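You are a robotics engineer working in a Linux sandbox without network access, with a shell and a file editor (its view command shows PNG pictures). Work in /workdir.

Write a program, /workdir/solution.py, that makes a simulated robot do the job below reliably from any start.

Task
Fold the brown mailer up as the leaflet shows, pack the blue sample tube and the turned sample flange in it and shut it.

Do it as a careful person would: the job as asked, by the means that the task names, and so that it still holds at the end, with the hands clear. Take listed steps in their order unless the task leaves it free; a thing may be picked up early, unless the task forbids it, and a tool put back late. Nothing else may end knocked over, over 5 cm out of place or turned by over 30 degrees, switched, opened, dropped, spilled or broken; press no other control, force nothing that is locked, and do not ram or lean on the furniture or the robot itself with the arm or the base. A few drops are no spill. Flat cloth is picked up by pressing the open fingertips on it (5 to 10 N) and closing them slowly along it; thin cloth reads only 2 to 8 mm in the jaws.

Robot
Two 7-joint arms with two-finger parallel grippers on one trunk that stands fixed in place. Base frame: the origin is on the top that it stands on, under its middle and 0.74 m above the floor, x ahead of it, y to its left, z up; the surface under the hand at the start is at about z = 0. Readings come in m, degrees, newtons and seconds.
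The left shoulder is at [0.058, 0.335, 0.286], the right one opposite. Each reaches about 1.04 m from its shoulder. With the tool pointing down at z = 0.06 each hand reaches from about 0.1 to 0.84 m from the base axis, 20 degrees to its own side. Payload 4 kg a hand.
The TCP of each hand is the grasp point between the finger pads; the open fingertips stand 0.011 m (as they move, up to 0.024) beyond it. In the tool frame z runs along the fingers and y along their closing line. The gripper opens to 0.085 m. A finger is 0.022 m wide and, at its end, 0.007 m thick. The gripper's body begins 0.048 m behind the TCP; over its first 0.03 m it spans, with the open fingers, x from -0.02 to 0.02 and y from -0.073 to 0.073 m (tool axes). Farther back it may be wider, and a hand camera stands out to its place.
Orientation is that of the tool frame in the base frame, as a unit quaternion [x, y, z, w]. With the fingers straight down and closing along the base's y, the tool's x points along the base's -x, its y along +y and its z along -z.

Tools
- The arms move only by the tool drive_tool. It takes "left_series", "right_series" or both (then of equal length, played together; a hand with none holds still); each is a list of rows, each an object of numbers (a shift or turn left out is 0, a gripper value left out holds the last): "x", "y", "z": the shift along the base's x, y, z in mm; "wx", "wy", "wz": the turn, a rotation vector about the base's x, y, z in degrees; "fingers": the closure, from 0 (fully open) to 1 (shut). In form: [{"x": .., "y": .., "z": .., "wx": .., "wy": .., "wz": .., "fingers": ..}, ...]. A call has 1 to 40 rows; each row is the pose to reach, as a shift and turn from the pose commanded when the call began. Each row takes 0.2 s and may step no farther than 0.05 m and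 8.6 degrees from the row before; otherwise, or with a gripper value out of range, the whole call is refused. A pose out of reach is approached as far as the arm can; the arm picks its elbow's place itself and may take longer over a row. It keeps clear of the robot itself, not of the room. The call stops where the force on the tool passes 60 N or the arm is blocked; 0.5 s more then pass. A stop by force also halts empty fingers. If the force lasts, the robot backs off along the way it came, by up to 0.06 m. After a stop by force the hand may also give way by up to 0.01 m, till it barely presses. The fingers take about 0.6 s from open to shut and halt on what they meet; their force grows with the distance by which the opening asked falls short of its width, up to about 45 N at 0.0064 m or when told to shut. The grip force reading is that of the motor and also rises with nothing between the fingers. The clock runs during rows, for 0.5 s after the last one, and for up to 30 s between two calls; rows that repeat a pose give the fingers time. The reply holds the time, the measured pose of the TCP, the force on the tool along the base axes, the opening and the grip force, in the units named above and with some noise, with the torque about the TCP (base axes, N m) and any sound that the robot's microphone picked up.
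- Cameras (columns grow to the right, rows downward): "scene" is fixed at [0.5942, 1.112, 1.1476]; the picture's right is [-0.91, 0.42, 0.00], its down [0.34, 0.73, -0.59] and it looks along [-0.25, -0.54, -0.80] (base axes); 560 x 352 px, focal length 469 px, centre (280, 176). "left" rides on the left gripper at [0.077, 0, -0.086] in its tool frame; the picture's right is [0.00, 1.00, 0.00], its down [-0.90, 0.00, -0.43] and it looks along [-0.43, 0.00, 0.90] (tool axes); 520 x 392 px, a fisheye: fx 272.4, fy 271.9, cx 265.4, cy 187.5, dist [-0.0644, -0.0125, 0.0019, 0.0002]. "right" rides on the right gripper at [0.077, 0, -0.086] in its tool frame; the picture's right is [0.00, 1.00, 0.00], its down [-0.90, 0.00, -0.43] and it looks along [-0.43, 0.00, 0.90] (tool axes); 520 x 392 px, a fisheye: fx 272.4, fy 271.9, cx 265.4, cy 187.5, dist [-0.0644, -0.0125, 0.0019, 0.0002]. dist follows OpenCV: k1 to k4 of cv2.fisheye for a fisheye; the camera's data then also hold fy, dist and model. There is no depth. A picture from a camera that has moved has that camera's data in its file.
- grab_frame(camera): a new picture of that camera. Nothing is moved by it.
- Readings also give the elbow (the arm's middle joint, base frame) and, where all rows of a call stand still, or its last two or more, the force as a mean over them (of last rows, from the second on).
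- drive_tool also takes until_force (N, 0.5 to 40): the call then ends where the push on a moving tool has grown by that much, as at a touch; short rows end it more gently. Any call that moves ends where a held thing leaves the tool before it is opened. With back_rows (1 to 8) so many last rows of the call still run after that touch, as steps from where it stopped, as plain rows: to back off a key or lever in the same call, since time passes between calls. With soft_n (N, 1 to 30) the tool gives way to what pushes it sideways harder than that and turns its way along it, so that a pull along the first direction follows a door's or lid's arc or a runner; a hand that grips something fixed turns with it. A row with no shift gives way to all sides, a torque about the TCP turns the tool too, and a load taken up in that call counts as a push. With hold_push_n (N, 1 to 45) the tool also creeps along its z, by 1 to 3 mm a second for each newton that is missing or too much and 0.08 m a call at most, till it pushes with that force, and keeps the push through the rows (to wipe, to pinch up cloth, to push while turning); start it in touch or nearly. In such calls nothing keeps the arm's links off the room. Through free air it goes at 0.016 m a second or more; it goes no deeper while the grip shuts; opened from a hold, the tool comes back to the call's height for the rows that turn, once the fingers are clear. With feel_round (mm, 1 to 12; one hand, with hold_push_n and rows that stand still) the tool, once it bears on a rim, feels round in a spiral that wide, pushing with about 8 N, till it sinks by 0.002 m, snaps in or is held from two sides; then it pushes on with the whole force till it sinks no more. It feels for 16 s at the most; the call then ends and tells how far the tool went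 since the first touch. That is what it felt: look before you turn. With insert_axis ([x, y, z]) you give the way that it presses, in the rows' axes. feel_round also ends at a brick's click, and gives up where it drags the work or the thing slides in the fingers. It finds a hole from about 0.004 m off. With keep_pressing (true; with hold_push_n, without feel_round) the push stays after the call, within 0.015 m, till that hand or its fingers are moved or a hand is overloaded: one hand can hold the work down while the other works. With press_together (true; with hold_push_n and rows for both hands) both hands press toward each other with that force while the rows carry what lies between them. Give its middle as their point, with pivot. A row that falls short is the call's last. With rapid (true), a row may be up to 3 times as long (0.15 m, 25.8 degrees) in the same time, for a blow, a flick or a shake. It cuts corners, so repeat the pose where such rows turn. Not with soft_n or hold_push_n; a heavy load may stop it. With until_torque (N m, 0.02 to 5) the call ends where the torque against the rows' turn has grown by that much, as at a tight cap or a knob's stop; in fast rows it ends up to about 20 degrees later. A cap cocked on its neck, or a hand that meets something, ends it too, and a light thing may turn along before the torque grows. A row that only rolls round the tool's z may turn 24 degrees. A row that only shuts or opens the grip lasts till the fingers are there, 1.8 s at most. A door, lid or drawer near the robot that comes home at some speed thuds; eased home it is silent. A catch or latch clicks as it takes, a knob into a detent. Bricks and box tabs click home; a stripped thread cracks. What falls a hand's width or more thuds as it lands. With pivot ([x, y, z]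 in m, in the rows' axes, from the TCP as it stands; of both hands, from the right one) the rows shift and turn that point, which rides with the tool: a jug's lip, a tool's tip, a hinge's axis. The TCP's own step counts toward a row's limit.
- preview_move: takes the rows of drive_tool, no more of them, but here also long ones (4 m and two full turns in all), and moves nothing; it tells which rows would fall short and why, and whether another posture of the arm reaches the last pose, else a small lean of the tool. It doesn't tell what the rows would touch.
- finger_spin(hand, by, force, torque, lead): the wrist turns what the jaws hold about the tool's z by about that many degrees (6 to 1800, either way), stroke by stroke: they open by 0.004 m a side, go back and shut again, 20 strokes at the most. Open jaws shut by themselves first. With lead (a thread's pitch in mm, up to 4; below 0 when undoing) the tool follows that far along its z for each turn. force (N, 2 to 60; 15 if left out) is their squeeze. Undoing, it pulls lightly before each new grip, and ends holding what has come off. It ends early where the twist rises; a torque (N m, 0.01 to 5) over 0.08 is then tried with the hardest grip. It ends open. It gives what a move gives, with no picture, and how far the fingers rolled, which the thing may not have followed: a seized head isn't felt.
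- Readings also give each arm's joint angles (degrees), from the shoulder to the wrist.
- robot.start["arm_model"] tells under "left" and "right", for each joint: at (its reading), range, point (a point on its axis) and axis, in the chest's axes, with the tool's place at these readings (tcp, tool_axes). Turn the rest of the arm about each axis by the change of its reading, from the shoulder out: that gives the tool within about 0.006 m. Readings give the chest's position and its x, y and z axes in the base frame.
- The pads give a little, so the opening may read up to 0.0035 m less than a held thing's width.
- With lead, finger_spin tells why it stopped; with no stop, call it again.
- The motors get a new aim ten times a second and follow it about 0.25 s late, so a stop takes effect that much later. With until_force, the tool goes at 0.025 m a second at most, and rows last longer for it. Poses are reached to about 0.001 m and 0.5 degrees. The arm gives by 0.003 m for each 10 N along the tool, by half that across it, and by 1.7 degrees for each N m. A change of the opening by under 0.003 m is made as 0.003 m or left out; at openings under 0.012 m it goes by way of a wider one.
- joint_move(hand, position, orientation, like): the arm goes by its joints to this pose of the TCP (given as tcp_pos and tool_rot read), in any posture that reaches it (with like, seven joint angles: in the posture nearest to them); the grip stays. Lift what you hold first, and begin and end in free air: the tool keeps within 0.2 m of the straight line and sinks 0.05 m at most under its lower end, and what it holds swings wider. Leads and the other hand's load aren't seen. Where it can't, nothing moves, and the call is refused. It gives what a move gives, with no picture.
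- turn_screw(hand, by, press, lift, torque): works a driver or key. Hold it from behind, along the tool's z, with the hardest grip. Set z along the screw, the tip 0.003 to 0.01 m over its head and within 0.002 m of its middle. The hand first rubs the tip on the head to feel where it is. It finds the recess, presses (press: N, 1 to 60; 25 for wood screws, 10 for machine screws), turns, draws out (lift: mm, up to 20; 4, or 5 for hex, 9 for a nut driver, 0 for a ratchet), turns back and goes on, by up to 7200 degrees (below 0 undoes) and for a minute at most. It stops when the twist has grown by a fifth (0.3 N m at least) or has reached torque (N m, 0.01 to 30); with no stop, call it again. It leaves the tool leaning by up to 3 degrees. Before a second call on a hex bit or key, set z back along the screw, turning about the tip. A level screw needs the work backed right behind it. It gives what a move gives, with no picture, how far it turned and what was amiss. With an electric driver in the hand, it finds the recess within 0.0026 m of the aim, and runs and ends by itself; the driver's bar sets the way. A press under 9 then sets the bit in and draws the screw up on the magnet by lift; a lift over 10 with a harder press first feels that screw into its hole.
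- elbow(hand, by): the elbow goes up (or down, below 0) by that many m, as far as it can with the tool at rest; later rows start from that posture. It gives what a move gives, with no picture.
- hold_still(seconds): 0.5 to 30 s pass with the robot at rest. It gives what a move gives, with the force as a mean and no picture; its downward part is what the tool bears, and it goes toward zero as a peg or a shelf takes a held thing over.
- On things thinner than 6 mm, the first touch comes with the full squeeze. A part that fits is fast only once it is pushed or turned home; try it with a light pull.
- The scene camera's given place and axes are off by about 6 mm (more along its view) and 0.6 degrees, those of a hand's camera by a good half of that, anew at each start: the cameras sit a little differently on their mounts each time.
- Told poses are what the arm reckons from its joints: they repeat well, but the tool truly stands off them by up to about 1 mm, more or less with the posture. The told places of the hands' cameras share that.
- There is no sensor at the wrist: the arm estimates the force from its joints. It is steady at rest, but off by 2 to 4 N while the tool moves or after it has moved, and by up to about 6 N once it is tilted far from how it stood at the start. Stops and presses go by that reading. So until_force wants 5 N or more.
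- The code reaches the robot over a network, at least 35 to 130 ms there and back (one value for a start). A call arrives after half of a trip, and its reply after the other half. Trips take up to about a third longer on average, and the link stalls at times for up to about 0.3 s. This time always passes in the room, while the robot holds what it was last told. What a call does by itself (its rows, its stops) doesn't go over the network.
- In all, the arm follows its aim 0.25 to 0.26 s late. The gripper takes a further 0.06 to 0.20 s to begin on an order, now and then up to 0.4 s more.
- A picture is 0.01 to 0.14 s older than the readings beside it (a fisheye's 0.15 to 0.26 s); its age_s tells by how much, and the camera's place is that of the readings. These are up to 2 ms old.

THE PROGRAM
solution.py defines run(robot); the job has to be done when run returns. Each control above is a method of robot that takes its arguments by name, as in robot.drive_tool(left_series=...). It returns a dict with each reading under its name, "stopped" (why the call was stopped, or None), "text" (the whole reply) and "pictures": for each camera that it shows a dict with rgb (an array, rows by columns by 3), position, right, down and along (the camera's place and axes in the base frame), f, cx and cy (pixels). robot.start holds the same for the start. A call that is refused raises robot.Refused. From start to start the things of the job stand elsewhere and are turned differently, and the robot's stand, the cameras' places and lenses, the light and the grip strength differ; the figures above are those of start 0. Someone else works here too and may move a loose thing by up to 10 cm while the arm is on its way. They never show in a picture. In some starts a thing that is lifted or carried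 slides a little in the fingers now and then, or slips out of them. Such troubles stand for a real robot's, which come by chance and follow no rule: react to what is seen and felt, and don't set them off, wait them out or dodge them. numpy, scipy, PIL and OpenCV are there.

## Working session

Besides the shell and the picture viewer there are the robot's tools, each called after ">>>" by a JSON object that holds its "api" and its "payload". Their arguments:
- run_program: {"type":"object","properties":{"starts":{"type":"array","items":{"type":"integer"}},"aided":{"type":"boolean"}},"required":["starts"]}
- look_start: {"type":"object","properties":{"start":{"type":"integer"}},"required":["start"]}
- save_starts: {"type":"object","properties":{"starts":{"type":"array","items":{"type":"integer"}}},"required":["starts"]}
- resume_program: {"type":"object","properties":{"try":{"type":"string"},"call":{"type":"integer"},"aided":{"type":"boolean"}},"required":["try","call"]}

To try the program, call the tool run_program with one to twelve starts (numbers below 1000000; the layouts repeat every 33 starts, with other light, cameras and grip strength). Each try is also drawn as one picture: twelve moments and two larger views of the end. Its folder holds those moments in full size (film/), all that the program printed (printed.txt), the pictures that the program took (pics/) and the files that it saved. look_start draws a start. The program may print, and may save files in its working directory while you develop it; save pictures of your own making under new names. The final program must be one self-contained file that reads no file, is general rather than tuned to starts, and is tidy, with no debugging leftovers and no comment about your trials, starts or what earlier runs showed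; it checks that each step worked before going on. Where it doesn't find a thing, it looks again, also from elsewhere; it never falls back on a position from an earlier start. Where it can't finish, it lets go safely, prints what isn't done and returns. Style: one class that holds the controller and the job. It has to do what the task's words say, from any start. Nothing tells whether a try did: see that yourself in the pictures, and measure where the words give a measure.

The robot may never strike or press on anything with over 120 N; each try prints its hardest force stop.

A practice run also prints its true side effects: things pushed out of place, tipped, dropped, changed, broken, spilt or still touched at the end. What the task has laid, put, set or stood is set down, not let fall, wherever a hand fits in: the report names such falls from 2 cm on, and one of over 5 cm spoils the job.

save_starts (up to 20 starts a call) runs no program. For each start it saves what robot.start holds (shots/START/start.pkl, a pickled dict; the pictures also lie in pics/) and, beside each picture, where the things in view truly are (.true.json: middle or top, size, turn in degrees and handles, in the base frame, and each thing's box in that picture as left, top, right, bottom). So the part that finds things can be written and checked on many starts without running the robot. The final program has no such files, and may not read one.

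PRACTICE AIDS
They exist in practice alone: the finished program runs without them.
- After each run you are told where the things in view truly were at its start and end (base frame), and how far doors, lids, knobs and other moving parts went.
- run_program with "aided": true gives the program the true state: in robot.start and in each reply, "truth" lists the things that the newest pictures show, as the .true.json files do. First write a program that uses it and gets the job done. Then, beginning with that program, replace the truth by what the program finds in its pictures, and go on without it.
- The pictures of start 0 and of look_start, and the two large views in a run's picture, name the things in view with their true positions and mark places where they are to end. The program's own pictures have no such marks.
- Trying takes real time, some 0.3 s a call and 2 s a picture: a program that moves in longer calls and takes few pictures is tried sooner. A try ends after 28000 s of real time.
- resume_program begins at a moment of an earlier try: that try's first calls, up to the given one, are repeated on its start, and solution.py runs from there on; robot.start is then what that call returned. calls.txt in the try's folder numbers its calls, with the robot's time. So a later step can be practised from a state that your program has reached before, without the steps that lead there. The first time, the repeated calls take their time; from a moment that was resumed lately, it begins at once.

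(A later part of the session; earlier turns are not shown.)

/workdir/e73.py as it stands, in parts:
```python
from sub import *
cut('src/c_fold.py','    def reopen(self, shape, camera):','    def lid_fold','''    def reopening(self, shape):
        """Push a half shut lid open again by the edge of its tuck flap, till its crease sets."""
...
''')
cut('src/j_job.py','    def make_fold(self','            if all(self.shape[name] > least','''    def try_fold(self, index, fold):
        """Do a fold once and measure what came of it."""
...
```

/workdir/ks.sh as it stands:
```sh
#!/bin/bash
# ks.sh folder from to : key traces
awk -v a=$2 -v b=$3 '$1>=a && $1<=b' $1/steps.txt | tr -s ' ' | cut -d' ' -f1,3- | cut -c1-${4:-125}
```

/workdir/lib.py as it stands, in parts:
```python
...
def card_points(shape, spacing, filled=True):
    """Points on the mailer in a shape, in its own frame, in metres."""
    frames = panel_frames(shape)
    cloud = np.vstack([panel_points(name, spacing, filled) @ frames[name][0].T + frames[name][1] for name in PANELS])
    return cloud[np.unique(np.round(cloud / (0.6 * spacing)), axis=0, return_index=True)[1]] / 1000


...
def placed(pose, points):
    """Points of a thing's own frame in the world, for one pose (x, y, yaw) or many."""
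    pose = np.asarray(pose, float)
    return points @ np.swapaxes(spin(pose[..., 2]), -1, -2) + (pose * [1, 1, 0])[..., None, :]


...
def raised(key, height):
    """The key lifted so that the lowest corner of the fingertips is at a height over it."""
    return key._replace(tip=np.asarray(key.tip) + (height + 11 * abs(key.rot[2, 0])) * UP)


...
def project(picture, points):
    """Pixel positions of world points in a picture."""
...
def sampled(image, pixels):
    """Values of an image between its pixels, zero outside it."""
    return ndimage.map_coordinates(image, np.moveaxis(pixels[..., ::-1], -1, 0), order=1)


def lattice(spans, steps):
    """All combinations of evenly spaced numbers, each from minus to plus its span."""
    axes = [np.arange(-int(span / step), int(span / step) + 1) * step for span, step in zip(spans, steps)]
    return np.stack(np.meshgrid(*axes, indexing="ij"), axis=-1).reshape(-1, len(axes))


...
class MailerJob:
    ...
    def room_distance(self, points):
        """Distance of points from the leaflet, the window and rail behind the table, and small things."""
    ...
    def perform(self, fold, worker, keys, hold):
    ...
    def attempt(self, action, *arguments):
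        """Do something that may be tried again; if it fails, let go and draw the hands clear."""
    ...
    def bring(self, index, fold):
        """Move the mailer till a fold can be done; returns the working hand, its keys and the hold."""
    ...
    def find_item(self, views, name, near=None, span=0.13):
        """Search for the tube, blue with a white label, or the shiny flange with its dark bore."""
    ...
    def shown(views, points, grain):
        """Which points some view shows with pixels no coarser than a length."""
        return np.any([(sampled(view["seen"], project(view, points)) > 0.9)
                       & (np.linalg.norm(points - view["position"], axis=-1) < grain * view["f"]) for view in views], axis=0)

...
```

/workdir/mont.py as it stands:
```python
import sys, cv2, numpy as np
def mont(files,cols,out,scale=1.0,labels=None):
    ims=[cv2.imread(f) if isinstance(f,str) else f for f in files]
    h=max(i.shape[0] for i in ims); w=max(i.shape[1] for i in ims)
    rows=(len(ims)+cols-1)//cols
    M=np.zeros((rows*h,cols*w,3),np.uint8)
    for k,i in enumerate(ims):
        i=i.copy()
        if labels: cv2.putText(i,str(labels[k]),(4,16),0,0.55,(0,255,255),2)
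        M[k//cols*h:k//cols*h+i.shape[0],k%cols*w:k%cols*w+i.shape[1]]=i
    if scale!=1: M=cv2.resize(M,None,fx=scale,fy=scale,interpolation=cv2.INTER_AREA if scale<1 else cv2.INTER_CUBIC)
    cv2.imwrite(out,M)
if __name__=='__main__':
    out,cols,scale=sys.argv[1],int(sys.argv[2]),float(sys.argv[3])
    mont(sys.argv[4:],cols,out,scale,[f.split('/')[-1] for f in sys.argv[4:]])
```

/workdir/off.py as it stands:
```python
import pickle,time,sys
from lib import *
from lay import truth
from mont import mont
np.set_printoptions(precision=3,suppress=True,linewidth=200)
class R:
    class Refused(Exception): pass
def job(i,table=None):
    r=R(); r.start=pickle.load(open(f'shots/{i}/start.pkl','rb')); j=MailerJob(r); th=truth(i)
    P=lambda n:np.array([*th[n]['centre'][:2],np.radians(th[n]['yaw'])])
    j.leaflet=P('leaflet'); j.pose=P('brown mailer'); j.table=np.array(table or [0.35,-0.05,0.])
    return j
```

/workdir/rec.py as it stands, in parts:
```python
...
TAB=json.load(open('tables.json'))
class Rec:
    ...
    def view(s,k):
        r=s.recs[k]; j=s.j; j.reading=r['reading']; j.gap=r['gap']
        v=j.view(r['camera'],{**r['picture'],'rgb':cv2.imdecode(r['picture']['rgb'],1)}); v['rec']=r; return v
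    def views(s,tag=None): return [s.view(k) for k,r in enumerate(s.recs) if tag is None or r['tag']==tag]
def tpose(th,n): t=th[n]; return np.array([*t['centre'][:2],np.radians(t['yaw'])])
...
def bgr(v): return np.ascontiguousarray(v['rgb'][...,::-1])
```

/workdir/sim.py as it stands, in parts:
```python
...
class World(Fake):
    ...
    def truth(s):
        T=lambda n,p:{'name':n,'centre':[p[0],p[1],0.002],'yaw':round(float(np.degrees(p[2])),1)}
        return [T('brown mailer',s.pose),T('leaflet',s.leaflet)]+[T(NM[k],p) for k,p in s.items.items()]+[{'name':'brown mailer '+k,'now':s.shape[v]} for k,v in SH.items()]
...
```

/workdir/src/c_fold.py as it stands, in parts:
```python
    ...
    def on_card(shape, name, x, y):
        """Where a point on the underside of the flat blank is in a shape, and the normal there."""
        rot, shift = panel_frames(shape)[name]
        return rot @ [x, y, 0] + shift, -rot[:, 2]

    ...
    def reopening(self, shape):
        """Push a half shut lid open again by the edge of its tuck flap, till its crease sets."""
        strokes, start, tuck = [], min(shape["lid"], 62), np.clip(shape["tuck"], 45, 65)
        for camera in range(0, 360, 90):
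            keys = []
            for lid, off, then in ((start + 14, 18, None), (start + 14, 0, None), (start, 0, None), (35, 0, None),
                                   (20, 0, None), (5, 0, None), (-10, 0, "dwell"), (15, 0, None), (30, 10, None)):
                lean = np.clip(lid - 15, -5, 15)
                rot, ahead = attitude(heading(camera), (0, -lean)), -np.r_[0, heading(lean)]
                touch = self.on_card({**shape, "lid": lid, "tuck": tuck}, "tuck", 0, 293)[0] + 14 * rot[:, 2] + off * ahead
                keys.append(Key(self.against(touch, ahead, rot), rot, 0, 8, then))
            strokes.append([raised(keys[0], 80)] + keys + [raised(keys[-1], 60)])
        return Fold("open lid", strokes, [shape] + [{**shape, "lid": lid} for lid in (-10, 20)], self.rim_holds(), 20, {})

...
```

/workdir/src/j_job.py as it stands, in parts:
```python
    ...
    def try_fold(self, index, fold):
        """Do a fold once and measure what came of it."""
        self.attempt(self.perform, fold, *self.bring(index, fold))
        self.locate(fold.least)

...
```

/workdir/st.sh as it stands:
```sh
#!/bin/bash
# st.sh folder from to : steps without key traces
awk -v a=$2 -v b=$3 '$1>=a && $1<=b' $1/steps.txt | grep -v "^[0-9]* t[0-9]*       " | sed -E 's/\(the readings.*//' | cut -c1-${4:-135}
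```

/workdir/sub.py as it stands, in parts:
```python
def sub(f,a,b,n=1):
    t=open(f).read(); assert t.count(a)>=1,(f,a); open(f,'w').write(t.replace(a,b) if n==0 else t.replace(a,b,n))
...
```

>>> {"api": "resume_program", "payload": {"try": "runs/070_start37", "call": 810, "aided": true}}

```text
start 37: the program ran to its end; ended at 1582 s after 92 calls; force stops 0; side effects: none; picture: runs/074_start37/film.png
truly, at the start (base frame, m): brown mailer middle [0.251, 0.201, 0.002], turned 120.0 degrees; blue sample tube middle [0.213, 0.524, 0.01], turned 81.0 degrees; brown mailer inside top [0.248, 0.199, 0.003], turned 120.0 degrees; turned sample flange middle [0.041, -0.167, 0.009], turned 124.0 degrees; brown mailer left inner wall middle [0.352, 0.024, 0.002], turned to 0.0 degrees (shut 90.0, open 0.0); brown mailer left wall top middle [0.335, 0.053, 0.002], turned to 0.0 degrees (shut 90.0, open 0.0); brown mailer left outer wall middle [0.318, 0.084, 0.002], turned to -0.0 degrees (shut 90.0, open 0.0); brown mailer left front ear middle [0.391, 0.136, 0.002], turned to -0.0 degrees (shut 90.0, open 0.0); leaflet middle [0.519, 0.226, 0.133], turned -81.0 degrees; brown mailer left back ear middle [0.236, 0.047, 0.002], turned to 0.0 degrees (shut 90.0, open 0.0); tape measure middle [0.54, 0.71, 0.033], turned -120.0 degrees; brown mailer front wall middle [0.329, 0.246, 0.002], turned to 0.0 degrees (shut 90.0, open 0.0); brown mailer left lid wing middle [0.152, 0.011, 0.002], turned to 0.0 degrees (shut 90.0, open 0.0); brown mailer back wall middle [0.172, 0.156, 0.002], turned to -0.0 degrees (shut 90.0, open 0.0); brown mailer right front ear middle [0.266, 0.355, 0.002], turned to -0.0 degrees (shut 90.0, open 0.0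); brown mailer lid middle [0.095, 0.112, 0.002], turned to -0.0 degrees (shut 90.0, open 0.0)
truly, at the end (base frame, m): brown mailer middle [0.513, -0.336, 0.002], turned 143.0 degrees; blue sample tube middle [0.489, -0.321, 0.013], turned 108.0 degrees; turned sample flange middle [0.547, -0.343, 0.012], turned 128.0 degrees; brown mailer right wall top middle [0.433, -0.276, 0.064], turned to 92.3 degrees (shut 90.0, open 0.0); brown mailer lid middle [0.512, -0.336, 0.062], turned to 91.5 degrees (shut 90.0, open 0.0); brown mailer right lid wing middle [0.438, -0.281, 0.039], turned to 89.0 degrees (shut 90.0, open 0.0); brown mailer right outer wall middle [0.43, -0.274, 0.033], turned to 89.6 degrees (shut 90.0, open 0.0); brown mailer front wall middle [0.548, -0.288, 0.033], turned to 89.8 degrees (shut 90.0, open 0.0); brown mailer right inner wall middle [0.436, -0.278, 0.033], turned to 87.1 degrees (shut 90.0, open 0.0); brown mailer tuck flap middle [0.546, -0.291, 0.032], turned to 88.1 degrees (shut 90.0, open 0.0); brown mailer right back ear middle [0.413, -0.302, 0.031], turned to 89.5 degrees (shut 90.0, open 0.0); brown mailer left wall top middle [0.593, -0.396, 0.065], turned to 89.2 degrees (shut 90.0, open 0.0); brown mailer left lid wing middle [0.586, -0.392, 0.039], turned to 89.0 degrees (shut 90.0, open 0.0); brown mailer left inner wall middle [0.59, -0.393, 0.034], turned to 90.2 degrees (shut 90.0, open 0.0); brown mailer back wall middle [0.478, -0.383, 0.033], turned to 90.6 degrees (shut 90.0, open 0.0); brown mailer left outer wall middle [0.596, -0.398, 0.033], turned to 89.6 degrees (shut 90.0, open 0.0)
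truly, parts that move: brown mailer left inner wall turns from 90 (shut) to 0 (open) degrees: 0 at the start, 0 to 90.2 on the way, 90.2 at the end; brown mailer left wall top turns from 90 (shut) to 0 (open) degrees: 0 at the start, 0 to 89.7 on the way, 89.2 at the end; brown mailer left outer wall turns from 90 (shut) to 0 (open) degrees: -0 at the start, -0 to 89.6 on the way, 89.6 at the end; brown mailer left front ear turns from 90 (shut) to 0 (open) degrees: -0 at the start, -0 to -0 on the way, -0 at the end; brown mailer left back ear turns from 90 (shut) to 0 (open) degrees: 0 at the start, 0 to 0 on the way, 0 at the end; brown mailer front wall turns from 90 (shut) to 0 (open) degrees: 0 at the start, 0 to 91.2 on the way, 89.8 at the end; brown mailer left lid wing turns from 90 (shut) to 0 (open) degrees: 0 at the start, 0 to 89 on the way, 89 at the end; brown mailer back wall turns from 90 (shut) to 0 (open) degrees: -0 at the start, -0 to 91.2 on the way, 90.6 at the end
open lid slack 0.016
[0.512 -0.333 0.002 144.0 t0] f=91 b=89 lid=37 tuck=55 be+=90 o-=90 t-=89 i-=90 o+=90 t+=92 i+=87 w-=87 w+=87
lid slack 0.021
[0.513 -0.336 0.002 143.0 t0] f=90 b=91 lid=92 tuck=88 be+=90 o-=90 t-=89 i-=90 o+=90 t+=92 i+=87 w-=89 w+=89
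```

```bash
cd /workdir; bash ks.sh runs/074_start37 19 200 120
```

```text
19 k9[0,-44,112] 3,-45,113 op51/1 F 2,1,2 H19 tuck=65
20 k10[0,-36,108] 3,-39,109 op39/1 F 0,-2,2 H19 lid=56 tuck=83
21 k11[0,-34,105] 3,-36,107 op35/4 F 2,-1,4 H19 lid=57 tuck=94
22 k12[0,-40,94] 3,-41,95 op35/4 F 1,0,4 H19 lid=65 tuck=93
23 k13[0,-46,83] 3,-47,83 op37/1 F 2,-1,3 H19 lid=72 tuck=81 w-=89
24 k14[0,-67,84] 4,-68,85 op62/1 F 0,3,1 H19 tuck=59
25 k15[0,-72,76] 3,-73,78 op62/1 F 0,2,2 H19 lid=80
26 k16[0,-73,58] 3,-74,65 op64/4 F 4,3,14 H19 -0.325 f=91 lid=87 tuck=46 o-=90
28 k17[0,-71,79] 4,-73,80 op62/0 F 1,2,0 H19 lid=79 tuck=47
29 k18[0,-77,149] 5,-80,150 op62/0 F 1,1,-1 H19 lid=55 tuck=48 w-=88
33 [0.513 -0.325 0.002 141.0 t0] f=91 b=91 lid=55 tuck=48 be+=90 o-=90 t-=89 i-=90 o+=90 t+=92 i+=87 w-=88 w+=88
33 OPEN LID right [ 0.513 -0.325 2.461] slack 0.016 k 0,-119,159 hold 103,-8,62 94,0,-34 -34,0,-94
44 k1[0,-119,79] -2,-126,79 op0/29 F 0,0,0 H19 [0.512 -0.333 144.0 lid=57 w+=91
45 k2[0,-102,84] -1,-108,84 op0/28 F 1,0,-1 H19 
46 k3[0,-89,120] -1,-95,120 op0/29 F 0,-1,-2 H19 b=90 lid=50 tuck=50 w+=89
47 k4[0,-70,149] 0,-77,149 op0/29 F 2,0,-1 H19 lid=39 tuck=52 w-=87 w+=88
48 k5[0,-43,178] 2,-49,179 op0/28 F 1,1,-2 H19 b=89 lid=31 tuck=55 w-=85 w+=87
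49 k6[0,-9,200] 4,-16,199 op0/29 F 1,0,-1 H19 lid=32
50 k7[0,32,209] 5,25,210 op0/28 F 1,0,-2 H19 
52 k8[0,-32,187] 2,-40,187 op0/29 F 0,3,0 H19 lid=33 w-=86
53 k9[0,-71,157] 0,-78,156 op0/29 F 1,3,1 H19 
54 k10[0,-71,217] 1,-78,217 op0/29 F 1,1,-3 H19 w+=88
58 LID right [ 0.512 -0.333 2.513] slack 0.021 k 0,99,225 hold 103,-8,60 87,0,-50 -50,0,-87
68 k1[0,62,165] 2,62,165 op82/0 F -1,0,2 H19 [0.513 -0.334 lid=47 w-=88 w+=89
69 k2[0,50,169] 1,50,169 op83/0 F -1,3,-1 H19 
70 k3[0,50,169] 1,50,169 op83/0 F -1,3,-1 H19 
71 k4[0,21,172] 1,20,172 op83/0 F 0,4,0 H19 
72 k5[0,-10,163] 1,-10,163 op83/0 F -2,3,1 H19 
73 k6[0,-34,143] 1,-35,143 op83/0 F 1,1,0 H19 w+=88
74 k7[0,-48,123] 1,-47,123 op83/0 F 0,4,0 H19 b=90 lid=51 w+=89
75 k8[0,-35,119] 2,-35,120 op58/0 F -1,-1,-2 H19 lid=54 tuck=58
76 k9[0,-28,112] 1,-29,113 op51/1 F -1,-2,1 H19 b=89 lid=56 tuck=82
77 k10[0,-20,108] 1,-22,109 op42/2 F -1,-3,1 H19 b=88 tuck=105
78 k11[0,-18,105] 2,-22,107 op34/3 F 1,-4,2 H18 -0.335 143.0 b=87 lid=58 tuck=114
79 k12[0,-24,94] 1,-26,96 op34/4 F 1,-3,2 H18 lid=65
81 k13[0,-29,83] 3,-32,85 op37/3 F 2,-1,4 H18 -0.336 b=88 lid=71 tuck=108
82 k14[0,-51,84] 4,-53,85 op62/0 F 3,2,-1 H18 f=90 b=89 lid=72 tuck=101 w-=89
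83 k15[0,-56,77] 4,-57,77 op62/0 F 0,3,2 H18 b=90 lid=80 tuck=98
84 k16[0,-57,59] 4,-59,59 op62/1 F 1,1,4 H18 b=91 lid=92 tuck=88
86 k17[0,-55,80] 4,-57,80 op62/0 F 1,2,-1 H18 
87 k18[0,-61,149] 4,-63,149 op62/0 F 1,1,-2 H18 
```

```bash
cd /workdir; export OMP_NUM_THREADS=1; cat > e75.py <<'E'
from sub import *
sub('src/c_fold.py','strokes, start, tuck = [], min(shape["lid"], 62), np.clip(shape["tuck"], 45, 65)','strokes, start = [], min(shape["lid"], 62)')
sub('src/c_fold.py','self.on_card({**shape, "lid": lid, "tuck": tuck}, "tuck", 0, 293)[0] + 14 * rot[:, 2] + off * ahead','self.on_card({**shape, "lid": lid, "tuck": 58}, "tuck", 0, 293)[0] + 24 * rot[:, 2] + off * ahead')
sub('src/c_fold.py','((start + 14, 18, None), (start + 14, 0, None), (start, 0, None), (35, 0, None),','((start + 10, 25, None), (start + 10, 0, None), (start, 0, None), (35, 0, None),')
sub('src/c_fold.py','[raised(keys[0], 80)] + keys + [raised(keys[-1], 60)]','[raised(keys[0], 90)] + keys + [raised(keys[-1], 70)]')
sub('src/j_job.py','self.attempt(self.perform, fold, *self.bring(index, fold))','self.attempt(lambda: self.perform(fold, *self.bring(index, fold)))')
E
python e75.py; bash lg.sh runs/070_start35 762 768 230; bash st.sh runs/070_start35 745 800; python build.py dev.py xr.py xw.py; (timeout 500 python sim.py 8 2>&1 | tail -3) 
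```

```text
762 t1399.5 [right, 4] r tip 88,-23,212 z10,5,-99 F-1,1,-1 op43.7 ff0 q35,26,-35,92,21,70,82 [0.317 0.110 0.002 -79.0 t0]
763 t1401.0 [right, 4] r tip 57,-14,139 z28,19,-94 F-1,-1,0 op85.1 ff0 q49,40,-32,91,39,71,86 [0.317 0.110 0.002 -79.0 t0]
765 t1406.5 [right, 23] r tip 167,-9,121 z-46,-31,-83 F1,1,0 op85.1 ff0 q10,35,-15,107,-27,55,28 [0.317 0.110 0.002 -79.0 t0]
767 t1408.2 [right, 4] r tip 195,10,172 z-46,-30,-84 F2,1,-1 op85.1 ff0 q8,31,-12,101,-26,66,27 [0.317 0.110 0.002 -79.0 t0]
768 t1409.9 [left, 5] l tip 3,49,212 z-6,-34,-94 F-1,-2,0 op85.1 ff0 q48,29,32,92,-21,84,-11 [0.317 0.110 0.002 -79.0 t0]
746 t1364   at 0,1,0  | err 0,-1,0  sh0.95 v133-135
746 t1364 transfer flange right -14,0,-99 [ 0.024 -0.577  4.363] [ 0.335  0.138 -2.951]
761 t1398    !! heard: thud
766 t1406   refind flange [ 0.285 -0.036  4.363] err 1,1,0
766 t1406 TROUBLE the right hand met something on its way None
772 t1413   at 0,1,0  | err 0,0,0  sh0.94 v139-141
772 t1413 transfer flange right 0,0,-100 [ 0.285 -0.036  4.538] [ 0.336  0.138 -2.958]
797 t1461   refind flange [ 0.335  0.138 -2.958] err -1,0,0
RESULT 8 t67 cpu28 rss 363 [] {'front': 0, 'back': 0, 'lid': 0, 'tuck': 0, 'front ear+': 0, 'front ear-': 0, 'back ear+': 0, 'back ear-': 0, 'outer+': 0, 'outer-': 0, 'top+': 0, 'top-': 0, 'inner+': 0, 'inner-': 0, 'wing+': 0, 'wing-': 0} ['-233,184,0', '314,-79,0']
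```

```bash
cd /workdir; cat src/f_items.py
```

```text
    # ---- The things to pack

    @staticmethod
    def item_grip(name, lean):
        """The key, in a thing's own frame, at which the fingers hold it across its middle."""
        rot = attitude((1, 0), (lean, 0))
        return Key(np.array([-0.18 * lean, 0, 2 + 11 * abs(rot[2, 0])]), rot, ITEM_WIDTHS[name], 10)

    def grip_slack(self, hand, name, key, poses, spare):
        """Slack for holding a thing at many poses, with the fingers some mm wider than it.

        A thing may lie close to the trunk, so the safety margin round the hand may be used up for it.
        """
        position, rot = tool_pose(poses, key)
        positions = position + np.array([0.0, 0.07])[:, None, None] * UP
        rots = np.array([rot, rot])
        _, slack, balls, radii = self.reach(hand, positions, rots, key.gap + spare)
        shoulder = ball_gap(balls[..., 8:, :], radii[8:], self.shoulder[OTHER[hand]][None], np.array([0.07]))
        return np.minimum.reduce([self.joints(hand, positions, rots)[1], shoulder,
                                  np.maximum(slack, 0.009 + slack / 2)]).min(0)

    def open_slack(self, name, key, poses, spare):
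        """Clearance of the open hand at a thing from the standing card and from the other thing."""
        position, rot = tool_pose(poses, key)
        centres, radii = hand_balls(key.gap + spare)
        balls = position[:, None] + centres @ np.swapaxes(rot, -1, -2)
        return (self.near_distance(name, balls) - radii).min(-1) + 0.008

    def near_distance(self, name, points):
        """Distance of points from the standing card and from the thing that is not the named one."""
        cloud = np.vstack([placed(self.pose, card_points(self.shape, 6)), 9 * UP])
        others = {other: pose for other, pose in self.items.items() if other != name}
        return np.minimum(cKDTree(cloud[cloud[:, 2] > 0.008]).query(points)[0], self.item_distance(points, others))

    def best_transfer(self, name, targets, costs):
        """(hand, key, pose as gripped, target) for taking a thing to one of some poses, or None."""
        turns = np.arange(0, 360, 180 if name == "tube" else 10)
        starts = self.items[name] + np.outer(np.radians(turns), UP)
        best = (np.inf, None)
        for lean in (0, 8, -8, 16, -16, 25, -25, 33, -33, 42, -42, 50, -50):
            key = self.item_grip(name, lean)
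            room = self.open_slack(name, key, starts, SPARE)
            target_room = self.open_slack(name, key, targets, 8)
            for hand in HANDS:
                first = self.risk(np.minimum(self.grip_slack(hand, name, key, starts, SPARE), 2 * room + 0.008))
                last = self.risk(np.minimum(self.grip_slack(hand, name, key, targets, 8), 2 * target_room)) + costs
                cost = first.min() + last.min() + 0.5 * abs(lean)
                if cost < best[0] and (hand, round(abs(key.rot[2, 0]), 2)) not in self.barred:
                    best = (cost, (hand, key, starts[first.argmin()], targets[last.argmin()]))
        return best[1]

    def transfer(self, name, hand, key, start, target):
        """Pick a thing up and set it down at a pose."""
        spare = key._replace(gap=key.gap + SPARE)
        self.approach(hand, [raised(spare, 70), spare], start[None], start)
        if self.has_moved(name, start, self.grab(hand)):
            self.refind(name, start)
            raise Failed(f"the {name} is not where it was")
        self.travel(hand, *tool_pose(start, raised(spare, 35)), spare.gap)
        position, rot = tool_pose(start, key)
        if not self.move(hand, *tool_pose(start, raised(spare, 4)), until_force=GUARD) or not self.arrived(hand):
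            self.barred.add((hand, round(abs(key.rot[2, 0]), 2)))
            raise Failed(f"the {hand} hand does not get down round the {name}")
        self.barred = set()
        self.drive({hand: [(*tool_pose(start, spare), spare.gap, 0.01), (position, rot, key.gap + 4, 0.006)]})
        self.move(hand, gap=key.gap - 8)
        half, radius = ITEM_SIZES[name]
        body = np.outer(np.linspace(-half, half, 5), [1, 0, 0]) + 0.01 * UP
        self.load = hand, (placed(start, body) - position) @ rot, np.full(5, radius)
        del self.items[name]
        try:
            self.move(hand, position + 0.012 * UP, pace=0.006)
            self.check_load(hand, name)
            self.move(hand, position + self.headroom(start) / 1000 * UP, pace=0.02)
            self.set_down(hand, name, key, target)
        except Failed:
            if not self.attempt_return(hand, name, key, start):
                self.load, self.items[name] = None, np.r_[self.aim[hand][0][:2], start[2]]
                self.back_off()
                self.refind(name, self.items[name])
            raise

    def attempt_return(self, hand, name, key, pose):
        """Put a thing that is still in the fingers back where it was; False if it is not."""
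        try:
            self.check_load(hand, name)
            self.set_down(hand, name, key, pose)
            return True
        except Failed:
            return False

    def check_load(self, hand, name):
        if abs(self.opening(hand) - ITEM_WIDTHS[name] + 1) > 5:
            raise Failed(f"the {name} is not in the fingers")

    def in_mailer(self, pose):
        return (np.abs(local(self.pose, pose * [1, 1, 0])[:2]) < [0.09, 0.055]).all()

    def headroom(self, pose):
        """How many mm a thing is lifted over a pose before it is carried."""
        return 85 if self.in_mailer(pose) else 30

    def set_down(self, hand, name, key, target):
        position, rot = tool_pose(target, key)
        position = position + self.in_mailer(target) * CARD / 1000 * UP
        self.approach(hand, [raised(key._replace(gap=self.gap[hand]), self.headroom(target)), key], target[None], target)
        self.check_load(hand, name)
        if self.in_mailer(target):
            self.glance(hand)
        if not self.move(hand, position + 0.012 * UP, pace=0.015, until_force=GUARD):
            self.move(hand, position + self.headroom(target) / 1000 * UP, pace=0.015)
            raise Failed(f"the {name} lands on something")
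        self.check_load(hand, name)
        self.move(hand, position - 0.0015 * UP, pace=0.004)
        self.items[name], self.load = target, None
        self.move(hand, gap=key.gap + 8)
        self.move(hand, self.aim[hand][0] + 0.09 * UP, pace=0.02)
        self.move(hand, gap=OPEN)
        self.refind(name, target)

    def free_spots(self, name, swept):
        """Poses on the table where a thing can wait, and the cost of each: less away from the mailer's way."""
        spots = self.grid.reshape(*GRID, 3)[:, :, ::3].reshape(-1, 3)
        middles = spots * [1, 1, 0]
        others = {other: pose for other, pose in self.items.items() if other != name}
        reach = sum(ITEM_SIZES[name])
        room = np.minimum.reduce([self.table_margin(middles), self.room_distance(middles) - 0.02,
                                  self.trunk_distance(middles) - 0.03, self.item_distance(middles, others) - 0.03]) - reach
        nearness = np.full(len(spots), np.inf)
        for poses, footprint in [(self.pose[None], self.footprint([self.shape]))] + swept:
            cloud = np.vstack(placed(poses, np.pad(footprint.data[::3], ((0, 0), (0, 1)))))
            distance = cKDTree(cloud).query(middles, distance_upper_bound=0.2)[0] - reach
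            room = np.minimum(room, distance - 0.01) if nearness[0] == np.inf else room
            nearness = np.minimum(nearness, np.minimum(distance, 0.2))
        good = (room > 0.03) & (nearness > min(0.04, nearness[room > 0.03].max(initial=0) - 0.01))
        costs = (60 * np.linalg.norm(spots[:, :2] - self.items[name][:2], axis=1)
                 + 400 * np.maximum(0.12 - nearness, 0) + 400 * np.maximum(0.08 - room, 0))
        return spots[good], costs[good]

    def put_aside(self, name, swept):
        """Set a thing down on a free spot of the table that the mailer will not come near."""
        choice = self.best_transfer(name, *self.free_spots(name, swept))
        if choice is None:
            raise Failed(f"no hand can take the {name} out of the way")
        self.transfer(name, *choice)

    def put_in(self, name):
        """Lay the tube aslant in one half of the mailer, or the flange beside it. A thing that no hand
        can take there is first laid where the other hand reaches it."""
        if name == "tube":
            places = np.array([(0.028 * side, 0, np.radians(slant + flip))
                               for side in (1, -1) for slant in (35, -35) for flip in (0, 180)])
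        else:
            places = lattice((0.032, 0.024, 0), (0.004, 0.004, 1))
            places = np.vstack([places + np.pi / 2 * UP, places - np.pi / 2 * UP])
        targets = composed(self.pose, places)
        half, radius = ITEM_SIZES[name]
        room = self.near_distance(name, placed(targets, np.outer([-half, 0, half], [1, 0, 0]) + 0.01 * UP)).min(-1) - radius
        choice = self.best_transfer(name, targets, self.risk(3 * room + 0.003))
        if choice is None:
            spots, costs = self.free_spots(name, [])
            choice = self.best_transfer(name, spots, costs + 400 * np.linalg.norm(spots[:, :2] - self.pose[:2], axis=1))
        if choice is None:
            raise Failed(f"no hand can take the {name} to the mailer")
        self.transfer(name, *choice)
```

```bash
cd /workdir; cat sim.py | head -40; ls -t | head -5; 
```

```text
"""offline crash test of solution.py with drawn pictures: python sim.py START [failrate]"""
import sys,os,json,pickle,time,importlib.util,resource
from fake import *
SH={'front wall':'front','back wall':'back','lid':'lid','tuck flap':'tuck','left front ear':'front ear-','right front ear':'front ear+','left back ear':'back ear-','right back ear':'back ear+','left outer wall':'outer-','left wall top':'top-','left inner wall':'inner-','right outer wall':'outer+','right wall top':'top+','right inner wall':'inner+','left lid wing':'wing-','right lid wing':'wing+'}
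NM={'tube':'blue sample tube','flange':'turned sample flange'}
class World(Fake):
    def __init__(s,i):
        super().__init__(i); th=truth(i); P=lambda n:np.array([*th[n]['centre'][:2],np.radians(th[n]['yaw'])])
        s.table=np.array(json.load(open('tables.json'))[str(i)]); s.pose=P('brown mailer'); s.leaflet=P('leaflet'); s.shape=dict.fromkeys(FOLDED,0.)
        s.items={k:P(n) for k,n in NM.items() if n in th}; s.items.setdefault('flange',np.array([0.009,0.189,0])); s.held=None
        s.rng=np.random.default_rng(i); s.pics=dict(s.start['pictures']); s.eye={}
        for h in HANDS:
            p,R=s.cmd[h]; c,A=told_place(s.pics[h]); s.eye[h]=((c-p)@R,R.T@A)
        s.start={**s.start,'pictures':{c:s.draw(c) for c in s.pics},'truth':s.truth()}
    def truth(s):
        T=lambda n,p:{'name':n,'centre':[p[0],p[1],0.002],'yaw':round(float(np.degrees(p[2])),1)}
        return [T('brown mailer',s.pose),T('leaflet',s.leaflet)]+[T(NM[k],p) for k,p in s.items.items()]+[{'name':'brown mailer '+k,'now':s.shape[v]} for k,v in SH.items()]
    def reply(s):
        r=super().reply(); r['truth']=s.truth(); r['text']=''
        for h in HANDS: r[h+'_opening']=max(s.gap[h],ITEM_WIDTHS[s.held[1]]-1 if s.held and s.held[0]==h else 3)/1000
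        for h in HANDS:
            p,R=s.cmd[h]; t=local(s.pose,p+R[:,2]*tip_reach(s.gap[h])/1000)
            if s.shape['outer+']>80 and 0.09<abs(t[0])<0.12 and abs(t[1])<0.05 and s.gap[h]>45: r[h+'_wrist_force']=[0,0,3000*max(0,0.065+0.011*abs(R[2,0])-t[2])]; r[h+'_tcp_pos']=p+max(0,0.06+0.011*abs(R[2,0])-t[2])*UP
        return r
    def drive_tool(s,**kw):
        super().drive_tool(**kw)
        for h in HANDS:
            p,R=s.cmd[h]; tip=p+R[:,2]*0.02
            for k,q in s.items.items():
                if not s.held and s.gap[h]<ITEM_WIDTHS[k]-3 and np.linalg.norm(tip-[q[0],q[1],0.01])<0.022: s.held=(h,k,(np.array([q[0],q[1],0.01])-p)@R,spin(q[2])[:,0]@R)
            if s.held and s.held[0]==h:
                k=s.held[1]; c=p+R@s.held[2]; d=R@s.held[3]; s.items[k]=np.array([c[0],c[1],np.arctan2(d[1],d[0])])
                if s.gap[h]>ITEM_WIDTHS[k]+2: s.held=None
        return s.reply()
    def draw(s,c):
        pic=dict(s.pics[c])
        if c!='scene':
            p,R=s.cmd[c]; A=R@s.eye[c][1]; pic.update(position=p+R@s.eye[c][0],right=A[:,0],down=A[:,1],along=A[:,2])
        v={**pic,'axes':told_place(pic)[1],'position':np.array(pic['position'])}; d=rays(v,1)@v['axes'].T
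        hit=v['position']+d*(v['position'][2]/np.maximum(-d[...,2],1e-3))[...,None]
solution.py
lib.py
e75.py
runs
x.py
```

```bash
cd /workdir; export OMP_NUM_THREADS=1; sed -n 40,100p sim.py | grep -n "chdir\|makedirs" ; tail -n 12 /tmp/sim8/steps.txt 2>/dev/null | cut -c1-200 || true; ls /tmp | head
```

```text
19:    os.makedirs(f'/tmp/sim{i}',exist_ok=True); os.chdir(f'/tmp/sim{i}'); os.system('rm -f *'); rng=w.rng
39 t66 FAILED the tube is not to be found [0.347 0.410 0.002 -96.0 tNone] o-=0 t-=0 i-=0 o+=0 t+=0 i+=0
a.png
a.py
a.txt
b.txt
bash_jobs.1000
bash_tool_e58afd72-89e0-4d2b-a976-50ca42b53411
e.py
f0.txt
f10.txt
f12.txt
```

```bash
cd /workdir; export OMP_NUM_THREADS=1; python - <<'E'
from lay import truth
for i in (8,14,15,16,19,20,21,22,24,26,27,29,30,32):
    t=truth(i); print(i,{k[:6]:[round(x,2) for x in v['centre'][:2]] for k,v in t.items() if not k.startswith('brown mailer ') })
E
sed -n 40,60p sim.py | cut -c1-260; (timeout 500 python sim.py 14 0.2 2>&1 | tail -3 | cut -c1-200)
```

```text
8 {'brown ': [0.35, 0.41], 'blue s': [0.55, 0.62], 'turned': [0.24, 0.11], 'leafle': [0.52, 0.04]}
14 {'brown ': [0.26, 0.39], 'blue s': [0.43, 0.64], 'turned': [0.17, 0.07], 'leafle': [0.55, 0.06]}
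15 {'brown ': [0.15, -0.06], 'blue s': [0.17, 0.25], 'turned': [0.25, -0.33], 'leafle': [0.54, -0.27], 'tape m': [0.54, 0.41]}
16 {'brown ': [0.21, 0.0], 'blue s': [0.25, 0.34], 'turned': [0.3, -0.26], 'leafle': [0.52, -0.04], 'tape m': [0.54, 0.51]}
19 {'brown ': [0.24, 0.32], 'blue s': [0.44, 0.61], 'turned': [0.1, 0.04], 'leafle': [0.42, -0.09]}
20 {'brown ': [0.24, -0.07], 'blue s': [0.23, 0.21], 'turned': [0.01, -0.2], 'leafle': [0.58, -0.06]}
21 {'brown ': [0.2, 0.15], 'blue s': [0.07, 0.62], 'turned': [0.19, -0.03], 'leafle': [0.57, 0.25], 'tape m': [0.54, 0.81]}
22 {'brown ': [0.28, 0.31], 'blue s': [0.41, 0.61], 'turned': [0.05, 0.12], 'leafle': [0.47, 0.03]}
24 {'brown ': [0.21, 0.04], 'blue s': [0.2, 0.55], 'turned': [0.06, -0.17], 'leafle': [0.57, 0.15]}
26 {'brown ': [0.19, -0.08], 'blue s': [0.31, 0.45], 'turned': [0.03, -0.23], 'leafle': [0.58, 0.07], 'tape m': [0.54, 0.61]}
27 {'brown ': [0.29, 0.38], 'blue s': [0.54, 0.59], 'turned': [0.1, 0.14], 'leafle': [0.59, 0.1]}
29 {'brown ': [0.2, 0.15], 'blue s': [0.18, 0.41], 'turned': [0.09, -0.17], 'tape m': [0.54, 0.71], 'leafle': [0.58, 0.26]}
30 {'brown ': [0.29, 0.42], 'blue s': [0.53, 0.53], 'turned': [0.15, 0.1], 'leafle': [0.63, 0.19]}
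32 {'brown ': [0.26, 0.36], 'blue s': [0.52, 0.64], 'turned': [-0.01, 0.22], 'leafle': [0.59, 0.08]}
        hit=v['position']+d*(v['position'][2]/np.maximum(-d[...,2],1e-3))[...,None]
        on=(np.abs(local(s.table,hit)[...,:2])<[0.4,0.7]).all(-1); im=np.where(on[...,None],np.uint8([58,60,62]),np.uint8([170,155,130])).copy()
        def poly(P,col,hull=False):
            q=np.round(np.clip(project(v,P),-3000,3000)*16).astype(np.int32); cv2.fillPoly(im,[cv2.convexHull(q) if hull else q],col,cv2.LINE_AA,4)
        a,u,_=box_rim(0.21,0.1485,0,0.02).T; poly(placed(s.leaflet,np.column_stack([a,0.453*(u+0.1485)-0.0965,0.891*(u+0.1485)])),(200,198,190))
        rims=MailerJob.rims(s.pose,s.shape); things=[]
        for n,r in zip(PANELS,np.split(rims,RIM_ENDS[:-1],axis=1)):
            k=0.75+0.25*abs(panel_frames(s.shape)[n][0][2,2]); far=9 if r[...,2].max()<0.01 else np.linalg.norm(r.mean((0,1))-v['position'])
            things+=[(far,f,(165*k,122*k,75*k),False) for f in (r[0],r[1],r.mean(0))]
        for k,q in s.items.items():
            far=np.linalg.norm(q*[1,1,0]-v['position'])
            if k=='tube': things+=[(far,placed(q,np.vstack([box_rim(.055,.0095,z,.005) for z in(0,.019)])),(25,70,150),True),(far-1e-4,placed(q,box_rim(.04,.006,.019,.005)),(220,220,220),True)]
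            else: things+=[(far,placed(q,np.vstack([circle(.026,0),circle(.026,.007),circle(.013,.018)])),(170,170,170),True),(far-1e-4,placed(q,circle(.006,.018)),(50,50,50),True)]
        for _,P,col,hull in sorted(things,key=lambda t:-t[0]): poly(P,col,hull)
        pic['rgb']=np.clip(im+s.rng.normal(size=im.shape[:2])[...,None]*1.5,0,255).astype(np.uint8); return pic
    def grab_frame(s,camera): s.t+=0.2; return {'truth':s.truth(),'pictures':{camera:s.draw(camera)}}
def main(i,rate=0.):
    w=World(i); sp=importlib.util.spec_from_file_location('sol','/workdir/solution.py'); m=importlib.util.module_from_spec(sp); sp.loader.exec_module(m); J=m.MailerJob
    os.makedirs(f'/tmp/sim{i}',exist_ok=True); os.chdir(f'/tmp/sim{i}'); os.system('rm -f *'); rng=w.rng
    init,stroke,push,let_go,perform=J.__init__,J.stroke,J.push,J.let_go,J.perform; now={}
    def _init(s,r): init(s,r); w.job=s
t1262 tuck flap err 0,0,0
t1384 lid err 0,0,0
RESULT 14 t1441 cpu91 rss 381 [] {} ['29,-1,0', '-21,28,0']
```

```bash
cd /workdir; export OMP_NUM_THREADS=1; cat > t43.py <<'E'
from rec import *
import shutil,os
os.system('rm -rf /tmp/x_start8; cp -r /tmp/sim8 /tmp/x_start8')
r=Rec('/tmp/x_start8'); j=r.j; V=r.views()
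th=V[0]['rec']['truth']; P=tpose(th,'blue sample tube'); print(P,len(V),[v['rec']['tag'] for v in V])
for k,v in enumerate(V):
    p,s=j.find_item([v],'tube',P,0.02); print(k,v['camera'],p-P,round(s,2),j.shown([v],P[None]*[1,1,0],0.0017),project(v,P[None]*[1,1,0]).round())
n=sum(v['rec']['tag']=='survey' for v in V); print(j.find_item(V[:n],'tube'))
cv2.imwrite('o.png',np.vstack([np.hstack([cv2.resize(bgr(v),(347,261)) for v in V[a:a+4]]) for a in (n-4,n,len(V)-4)]))
E
python t43.py
```

```text
[0.554 0.623 0.017] 21 ['survey', 'survey', 'survey', 'survey', 'survey', 'survey', 'survey', 'survey', 'survey', 'survey', 'survey', 'survey', 'survey', 'refind tube', 'refind tube', 'refind tube', 'refind tube', 'refind tube', 'refind tube', 'refind tube', 'refind tube']
0 scene [-0.026  0.004  0.883] 0.06 [False] [[203. 170.]]
1 right [-0.    -0.001 -0.177] 0.64 [False] [[500. 213.]]
2 left [-0.022 -0.028 -1.437] 0.15 [ True] [[277. 187.]]
3 left [-0.013 -0.021  1.28 ] 0.23 [ True] [[176.   7.]]
4 right [-0.029 -0.013 -1.63 ] 0.0 [False] [[367. 376.]]
5 scene [ 0.007 -0.014  0.359] 0.31 [False] [[203. 170.]]
6 left [ 0.025  0.03  -1.254] 0.22 [False] [[359. 200.]]
7 right [-0.001  0.    -0.079] 0.64 [False] [[316. 187.]]
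8 left [ 0.003 -0.01   0.29 ] 0.15 [False] [[174. -23.]]
9 right [ 0.001 -0.    -0.129] 0.67 [False] [[327.  38.]]
10 left [-0.012 -0.002  0.397] 0.15 [False] [[22. 38.]]
11 right [-0.001 -0.015 -0.315] 0.25 [False] [[178. 135.]]
12 scene [0.003 0.    0.013] 0.96 [False] [[203. 170.]]
13 left [-0.012 -0.029  1.519] 0.15 [ True] [[266. 117.]]
14 left [ 0.013 -0.026 -1.494] 0.14 [ True] [[265. 117.]]
15 left [-0.027 -0.03  -1.44 ] 0.13 [ True] [[264. 116.]]
16 left [-0.016 -0.027 -1.463] 0.15 [ True] [[266. 116.]]
17 left [-0.029 -0.013 -1.63 ] 0.1 [False] [[275. 132.]]
18 left [-0.017 -0.027 -1.522] 0.15 [False] [[281.  97.]]
19 left [-0.012 -0.02  -1.286] 0.13 [ True] [[229.  97.]]
20 left [-0.023 -0.029 -1.579] 0.12 [ True] [[236. 143.]]
(array([ 0.556,  0.624, -0.018]), np.float64(0.46303136694815855))
```

View /workdir/o.png

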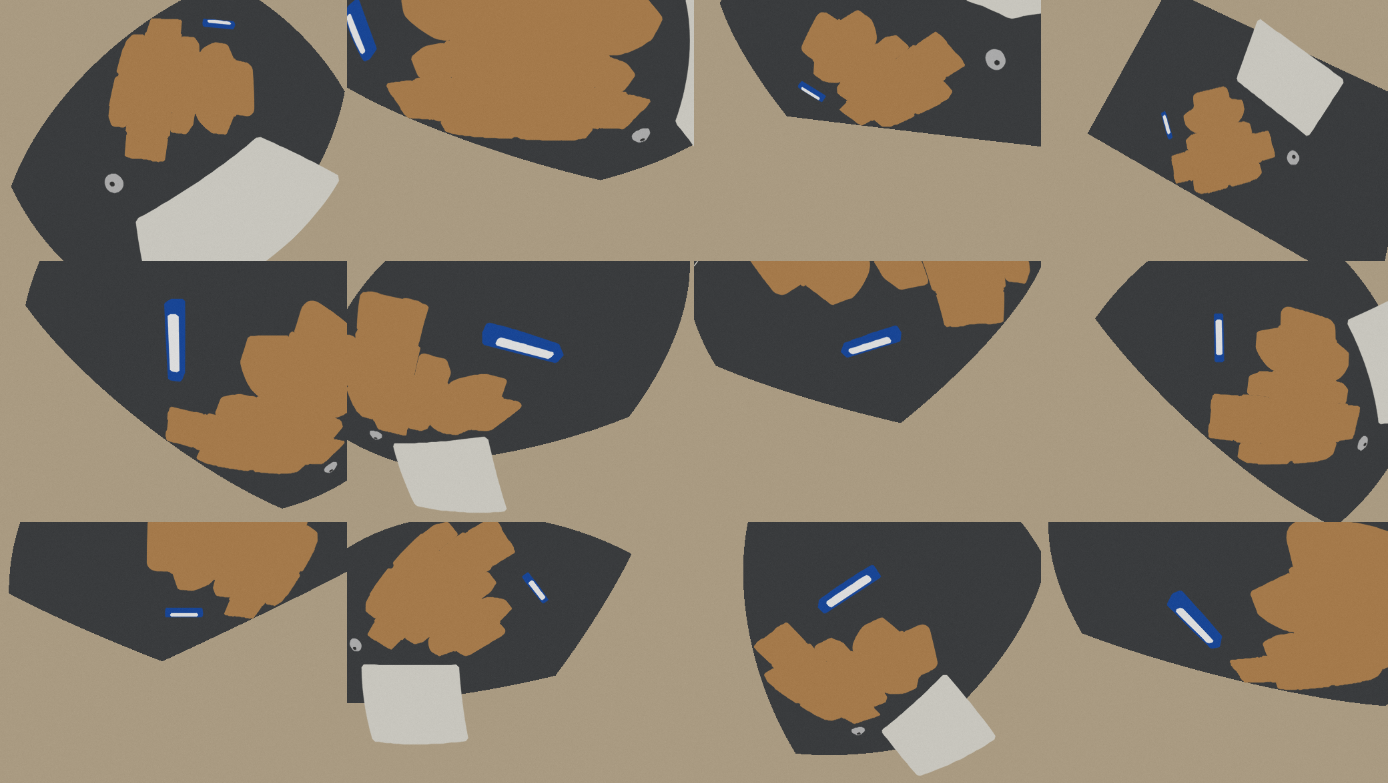

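```bash
cd /workdir; export OMP_NUM_THREADS=1; cat > t44.py <<'E'
from rec import *
for i in range(33):
    j=job(i); j.table=None; j.pose=None; T=np.array(TAB[str(i)]); th=truth(i); P=tpose(th,'brown mailer'); out=[]
    for c,p in j.robot.start['pictures'].items():
        v=j.view(c,p)
        pts=placed(T,lattice((0.28,0.6,0),(0.006,0.006,1))); pts=pts[cKDTree(placed(P,card_points({},8))).query(pts)[0]>0.02]; pts=pts[j.room_distance(pts)>0.05]
        px=project(v,pts); ok=sampled(v['seen'],px)>0.9
        w=np.log(v['colour'][0]/v['colour'][2]); true=np.median(sampled(w,px)[ok])
        pts=lattice((0.3,0.5,0),(0.004,0.004,1))+[0.3,0.1,0]; px=project(v,pts); ok=sampled(v['seen'],px)>0.9
        px=np.unique(px[ok].astype(int),axis=0); share=(np.abs(sampled(w,px.astype(float))-true)<0.2).mean()
        out.append(f"{c[0]} {j.casts[c]:.2f}/{true:.2f} {share:.2f}"+(' !!' if abs(j.casts[c]-true)>0.06 else ''))
    print(i,' | '.join(out))
E
python t44.py
```

```text
Traceback (most recent call last):
  File "/workdir/t44.py", line 6, in <module>
    pts=placed(T,lattice((0.28,0.6,0),(0.006,0.006,1))); pts=pts[cKDTree(placed(P,card_points({},8))).query(pts)[0]>0.02]; pts=pts[j.room_distance(pts)>0.05]
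                                                                                                                                   ~~~~~~~~~~~~~~~^^^^^
  File "/workdir/lib.py", line 445, in room_distance
    x, y, _ = np.moveaxis(local(self.table, points), -1, 0)
                          ~~~~~^^^^^^^^^^^^^^^^^^^^
  File "/workdir/lib.py", line 207, in local
    return (points - np.array([pose[0], pose[1], 0.0])) @ spin(pose[2])
                               ~~~~^^^
TypeError: 'NoneType' object is not subscriptable
```

```bash
cd /workdir; export OMP_NUM_THREADS=1; sed -i 's/j.table=None; j.pose=None; T=np.array(TAB\[str(i)\])/j.pose=None; j.table=T=np.array(TAB[str(i)])/' t44.py; python t44.py
```

```text
0 s -0.05/-0.06 0.57 | r -0.01/-0.02 0.61 | l 0.03/0.02 0.51
1 s -0.10/-0.10 0.63 | r -0.04/-0.05 0.55 | l -0.00/-0.00 0.80
2 s -0.09/-0.10 0.67 | r 0.09/0.09 0.77 | l -0.12/-0.12 0.78
3 s -0.02/-0.02 0.70 | r -0.02/-0.03 0.55 | l -0.04/-0.04 0.82
4 s 0.01/0.01 0.65 | r -0.06/-0.06 0.70 | l -0.07/-0.07 0.60
5 s 0.00/0.00 0.61 | r -0.03/-0.03 0.61 | l -0.02/-0.03 0.43
6 s -0.02/-0.02 0.67 | r 0.01/0.00 0.63 | l 0.07/0.05 0.32
7 s 0.05/0.04 0.61 | r 0.10/0.10 0.70 | l 0.02/0.02 0.79
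8 s -0.04/-0.05 0.66 | r 0.01/-0.00 0.61 | l -0.02/-0.03 0.31
9 s 0.04/0.03 0.36 | r 0.01/0.00 0.62 | l -0.12/-0.13 0.50
10 s 0.06/0.06 0.58 | r -0.06/-0.06 0.61 | l 0.00/-0.02 0.38
11 s -0.06/-0.06 0.78 | r -0.06/-0.06 0.81 | l -0.13/-0.13 0.84
12 s -0.09/-0.09 0.71 | r -0.06/-0.06 0.61 | l -0.10/-0.11 0.37
13 s -0.03/-0.03 0.83 | r 0.04/0.04 0.82 | l 0.00/0.00 0.77
14 s -0.03/-0.04 0.53 | r -0.13/-0.14 0.67 | l -0.08/-0.09 0.56
15 s 0.07/0.07 0.59 | r 0.07/0.07 0.60 | l 0.04/0.04 0.76
16 s -0.00/0.00 0.68 | r -0.04/-0.04 0.71 | l 0.02/0.02 0.76
17 s -0.04/-0.04 0.63 | r 0.03/0.03 0.73 | l -0.09/-0.09 0.73
18 s -0.04/-0.05 0.53 | r 0.03/0.03 0.61 | l -0.00/-0.02 0.55
19 s -0.03/-0.04 0.65 | r -0.00/-0.01 0.59 | l -0.02/-0.02 0.65
20 s 0.01/0.01 0.66 | r -0.03/-0.03 0.59 | l 0.08/0.08 0.72
21 s 0.05/0.05 0.66 | r -0.12/-0.12 0.75 | l -0.03/-0.04 0.69
22 s 0.02/0.01 0.74 | r -0.02/-0.03 0.60 | l -0.04/-0.05 0.64
23 s -0.03/-0.02 0.74 | r 0.06/0.06 0.79 | l 0.01/0.02 0.76
24 s -0.05/-0.06 0.66 | r -0.05/-0.05 0.72 | l 0.04/0.04 0.63
25 s 0.05/0.04 0.65 | r 0.05/0.04 0.66 | l 0.02/0.01 0.37
26 s -0.00/0.00 0.69 | r 0.01/0.01 0.74 | l 0.02/0.02 0.77
27 s 0.05/0.04 0.48 | r -0.05/-0.06 0.62 | l -0.13/-0.14 0.42
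28 s -0.03/-0.04 0.57 | r -0.01/-0.01 0.67 | l -0.05/-0.05 0.58
29 s -0.10/-0.10 0.79 | r -0.05/-0.05 0.79 | l -0.09/-0.09 0.85
30 s -0.08/-0.09 0.56 | r -0.11/-0.12 0.61 | l 0.02/-0.01 0.32
31 s 0.08/0.08 0.62 | r -0.05/-0.05 0.66 | l -0.04/-0.05 0.47
32 s 0.00/-0.00 0.66 | r -0.05/-0.05 0.62 | l 0.00/-0.00 0.51
```

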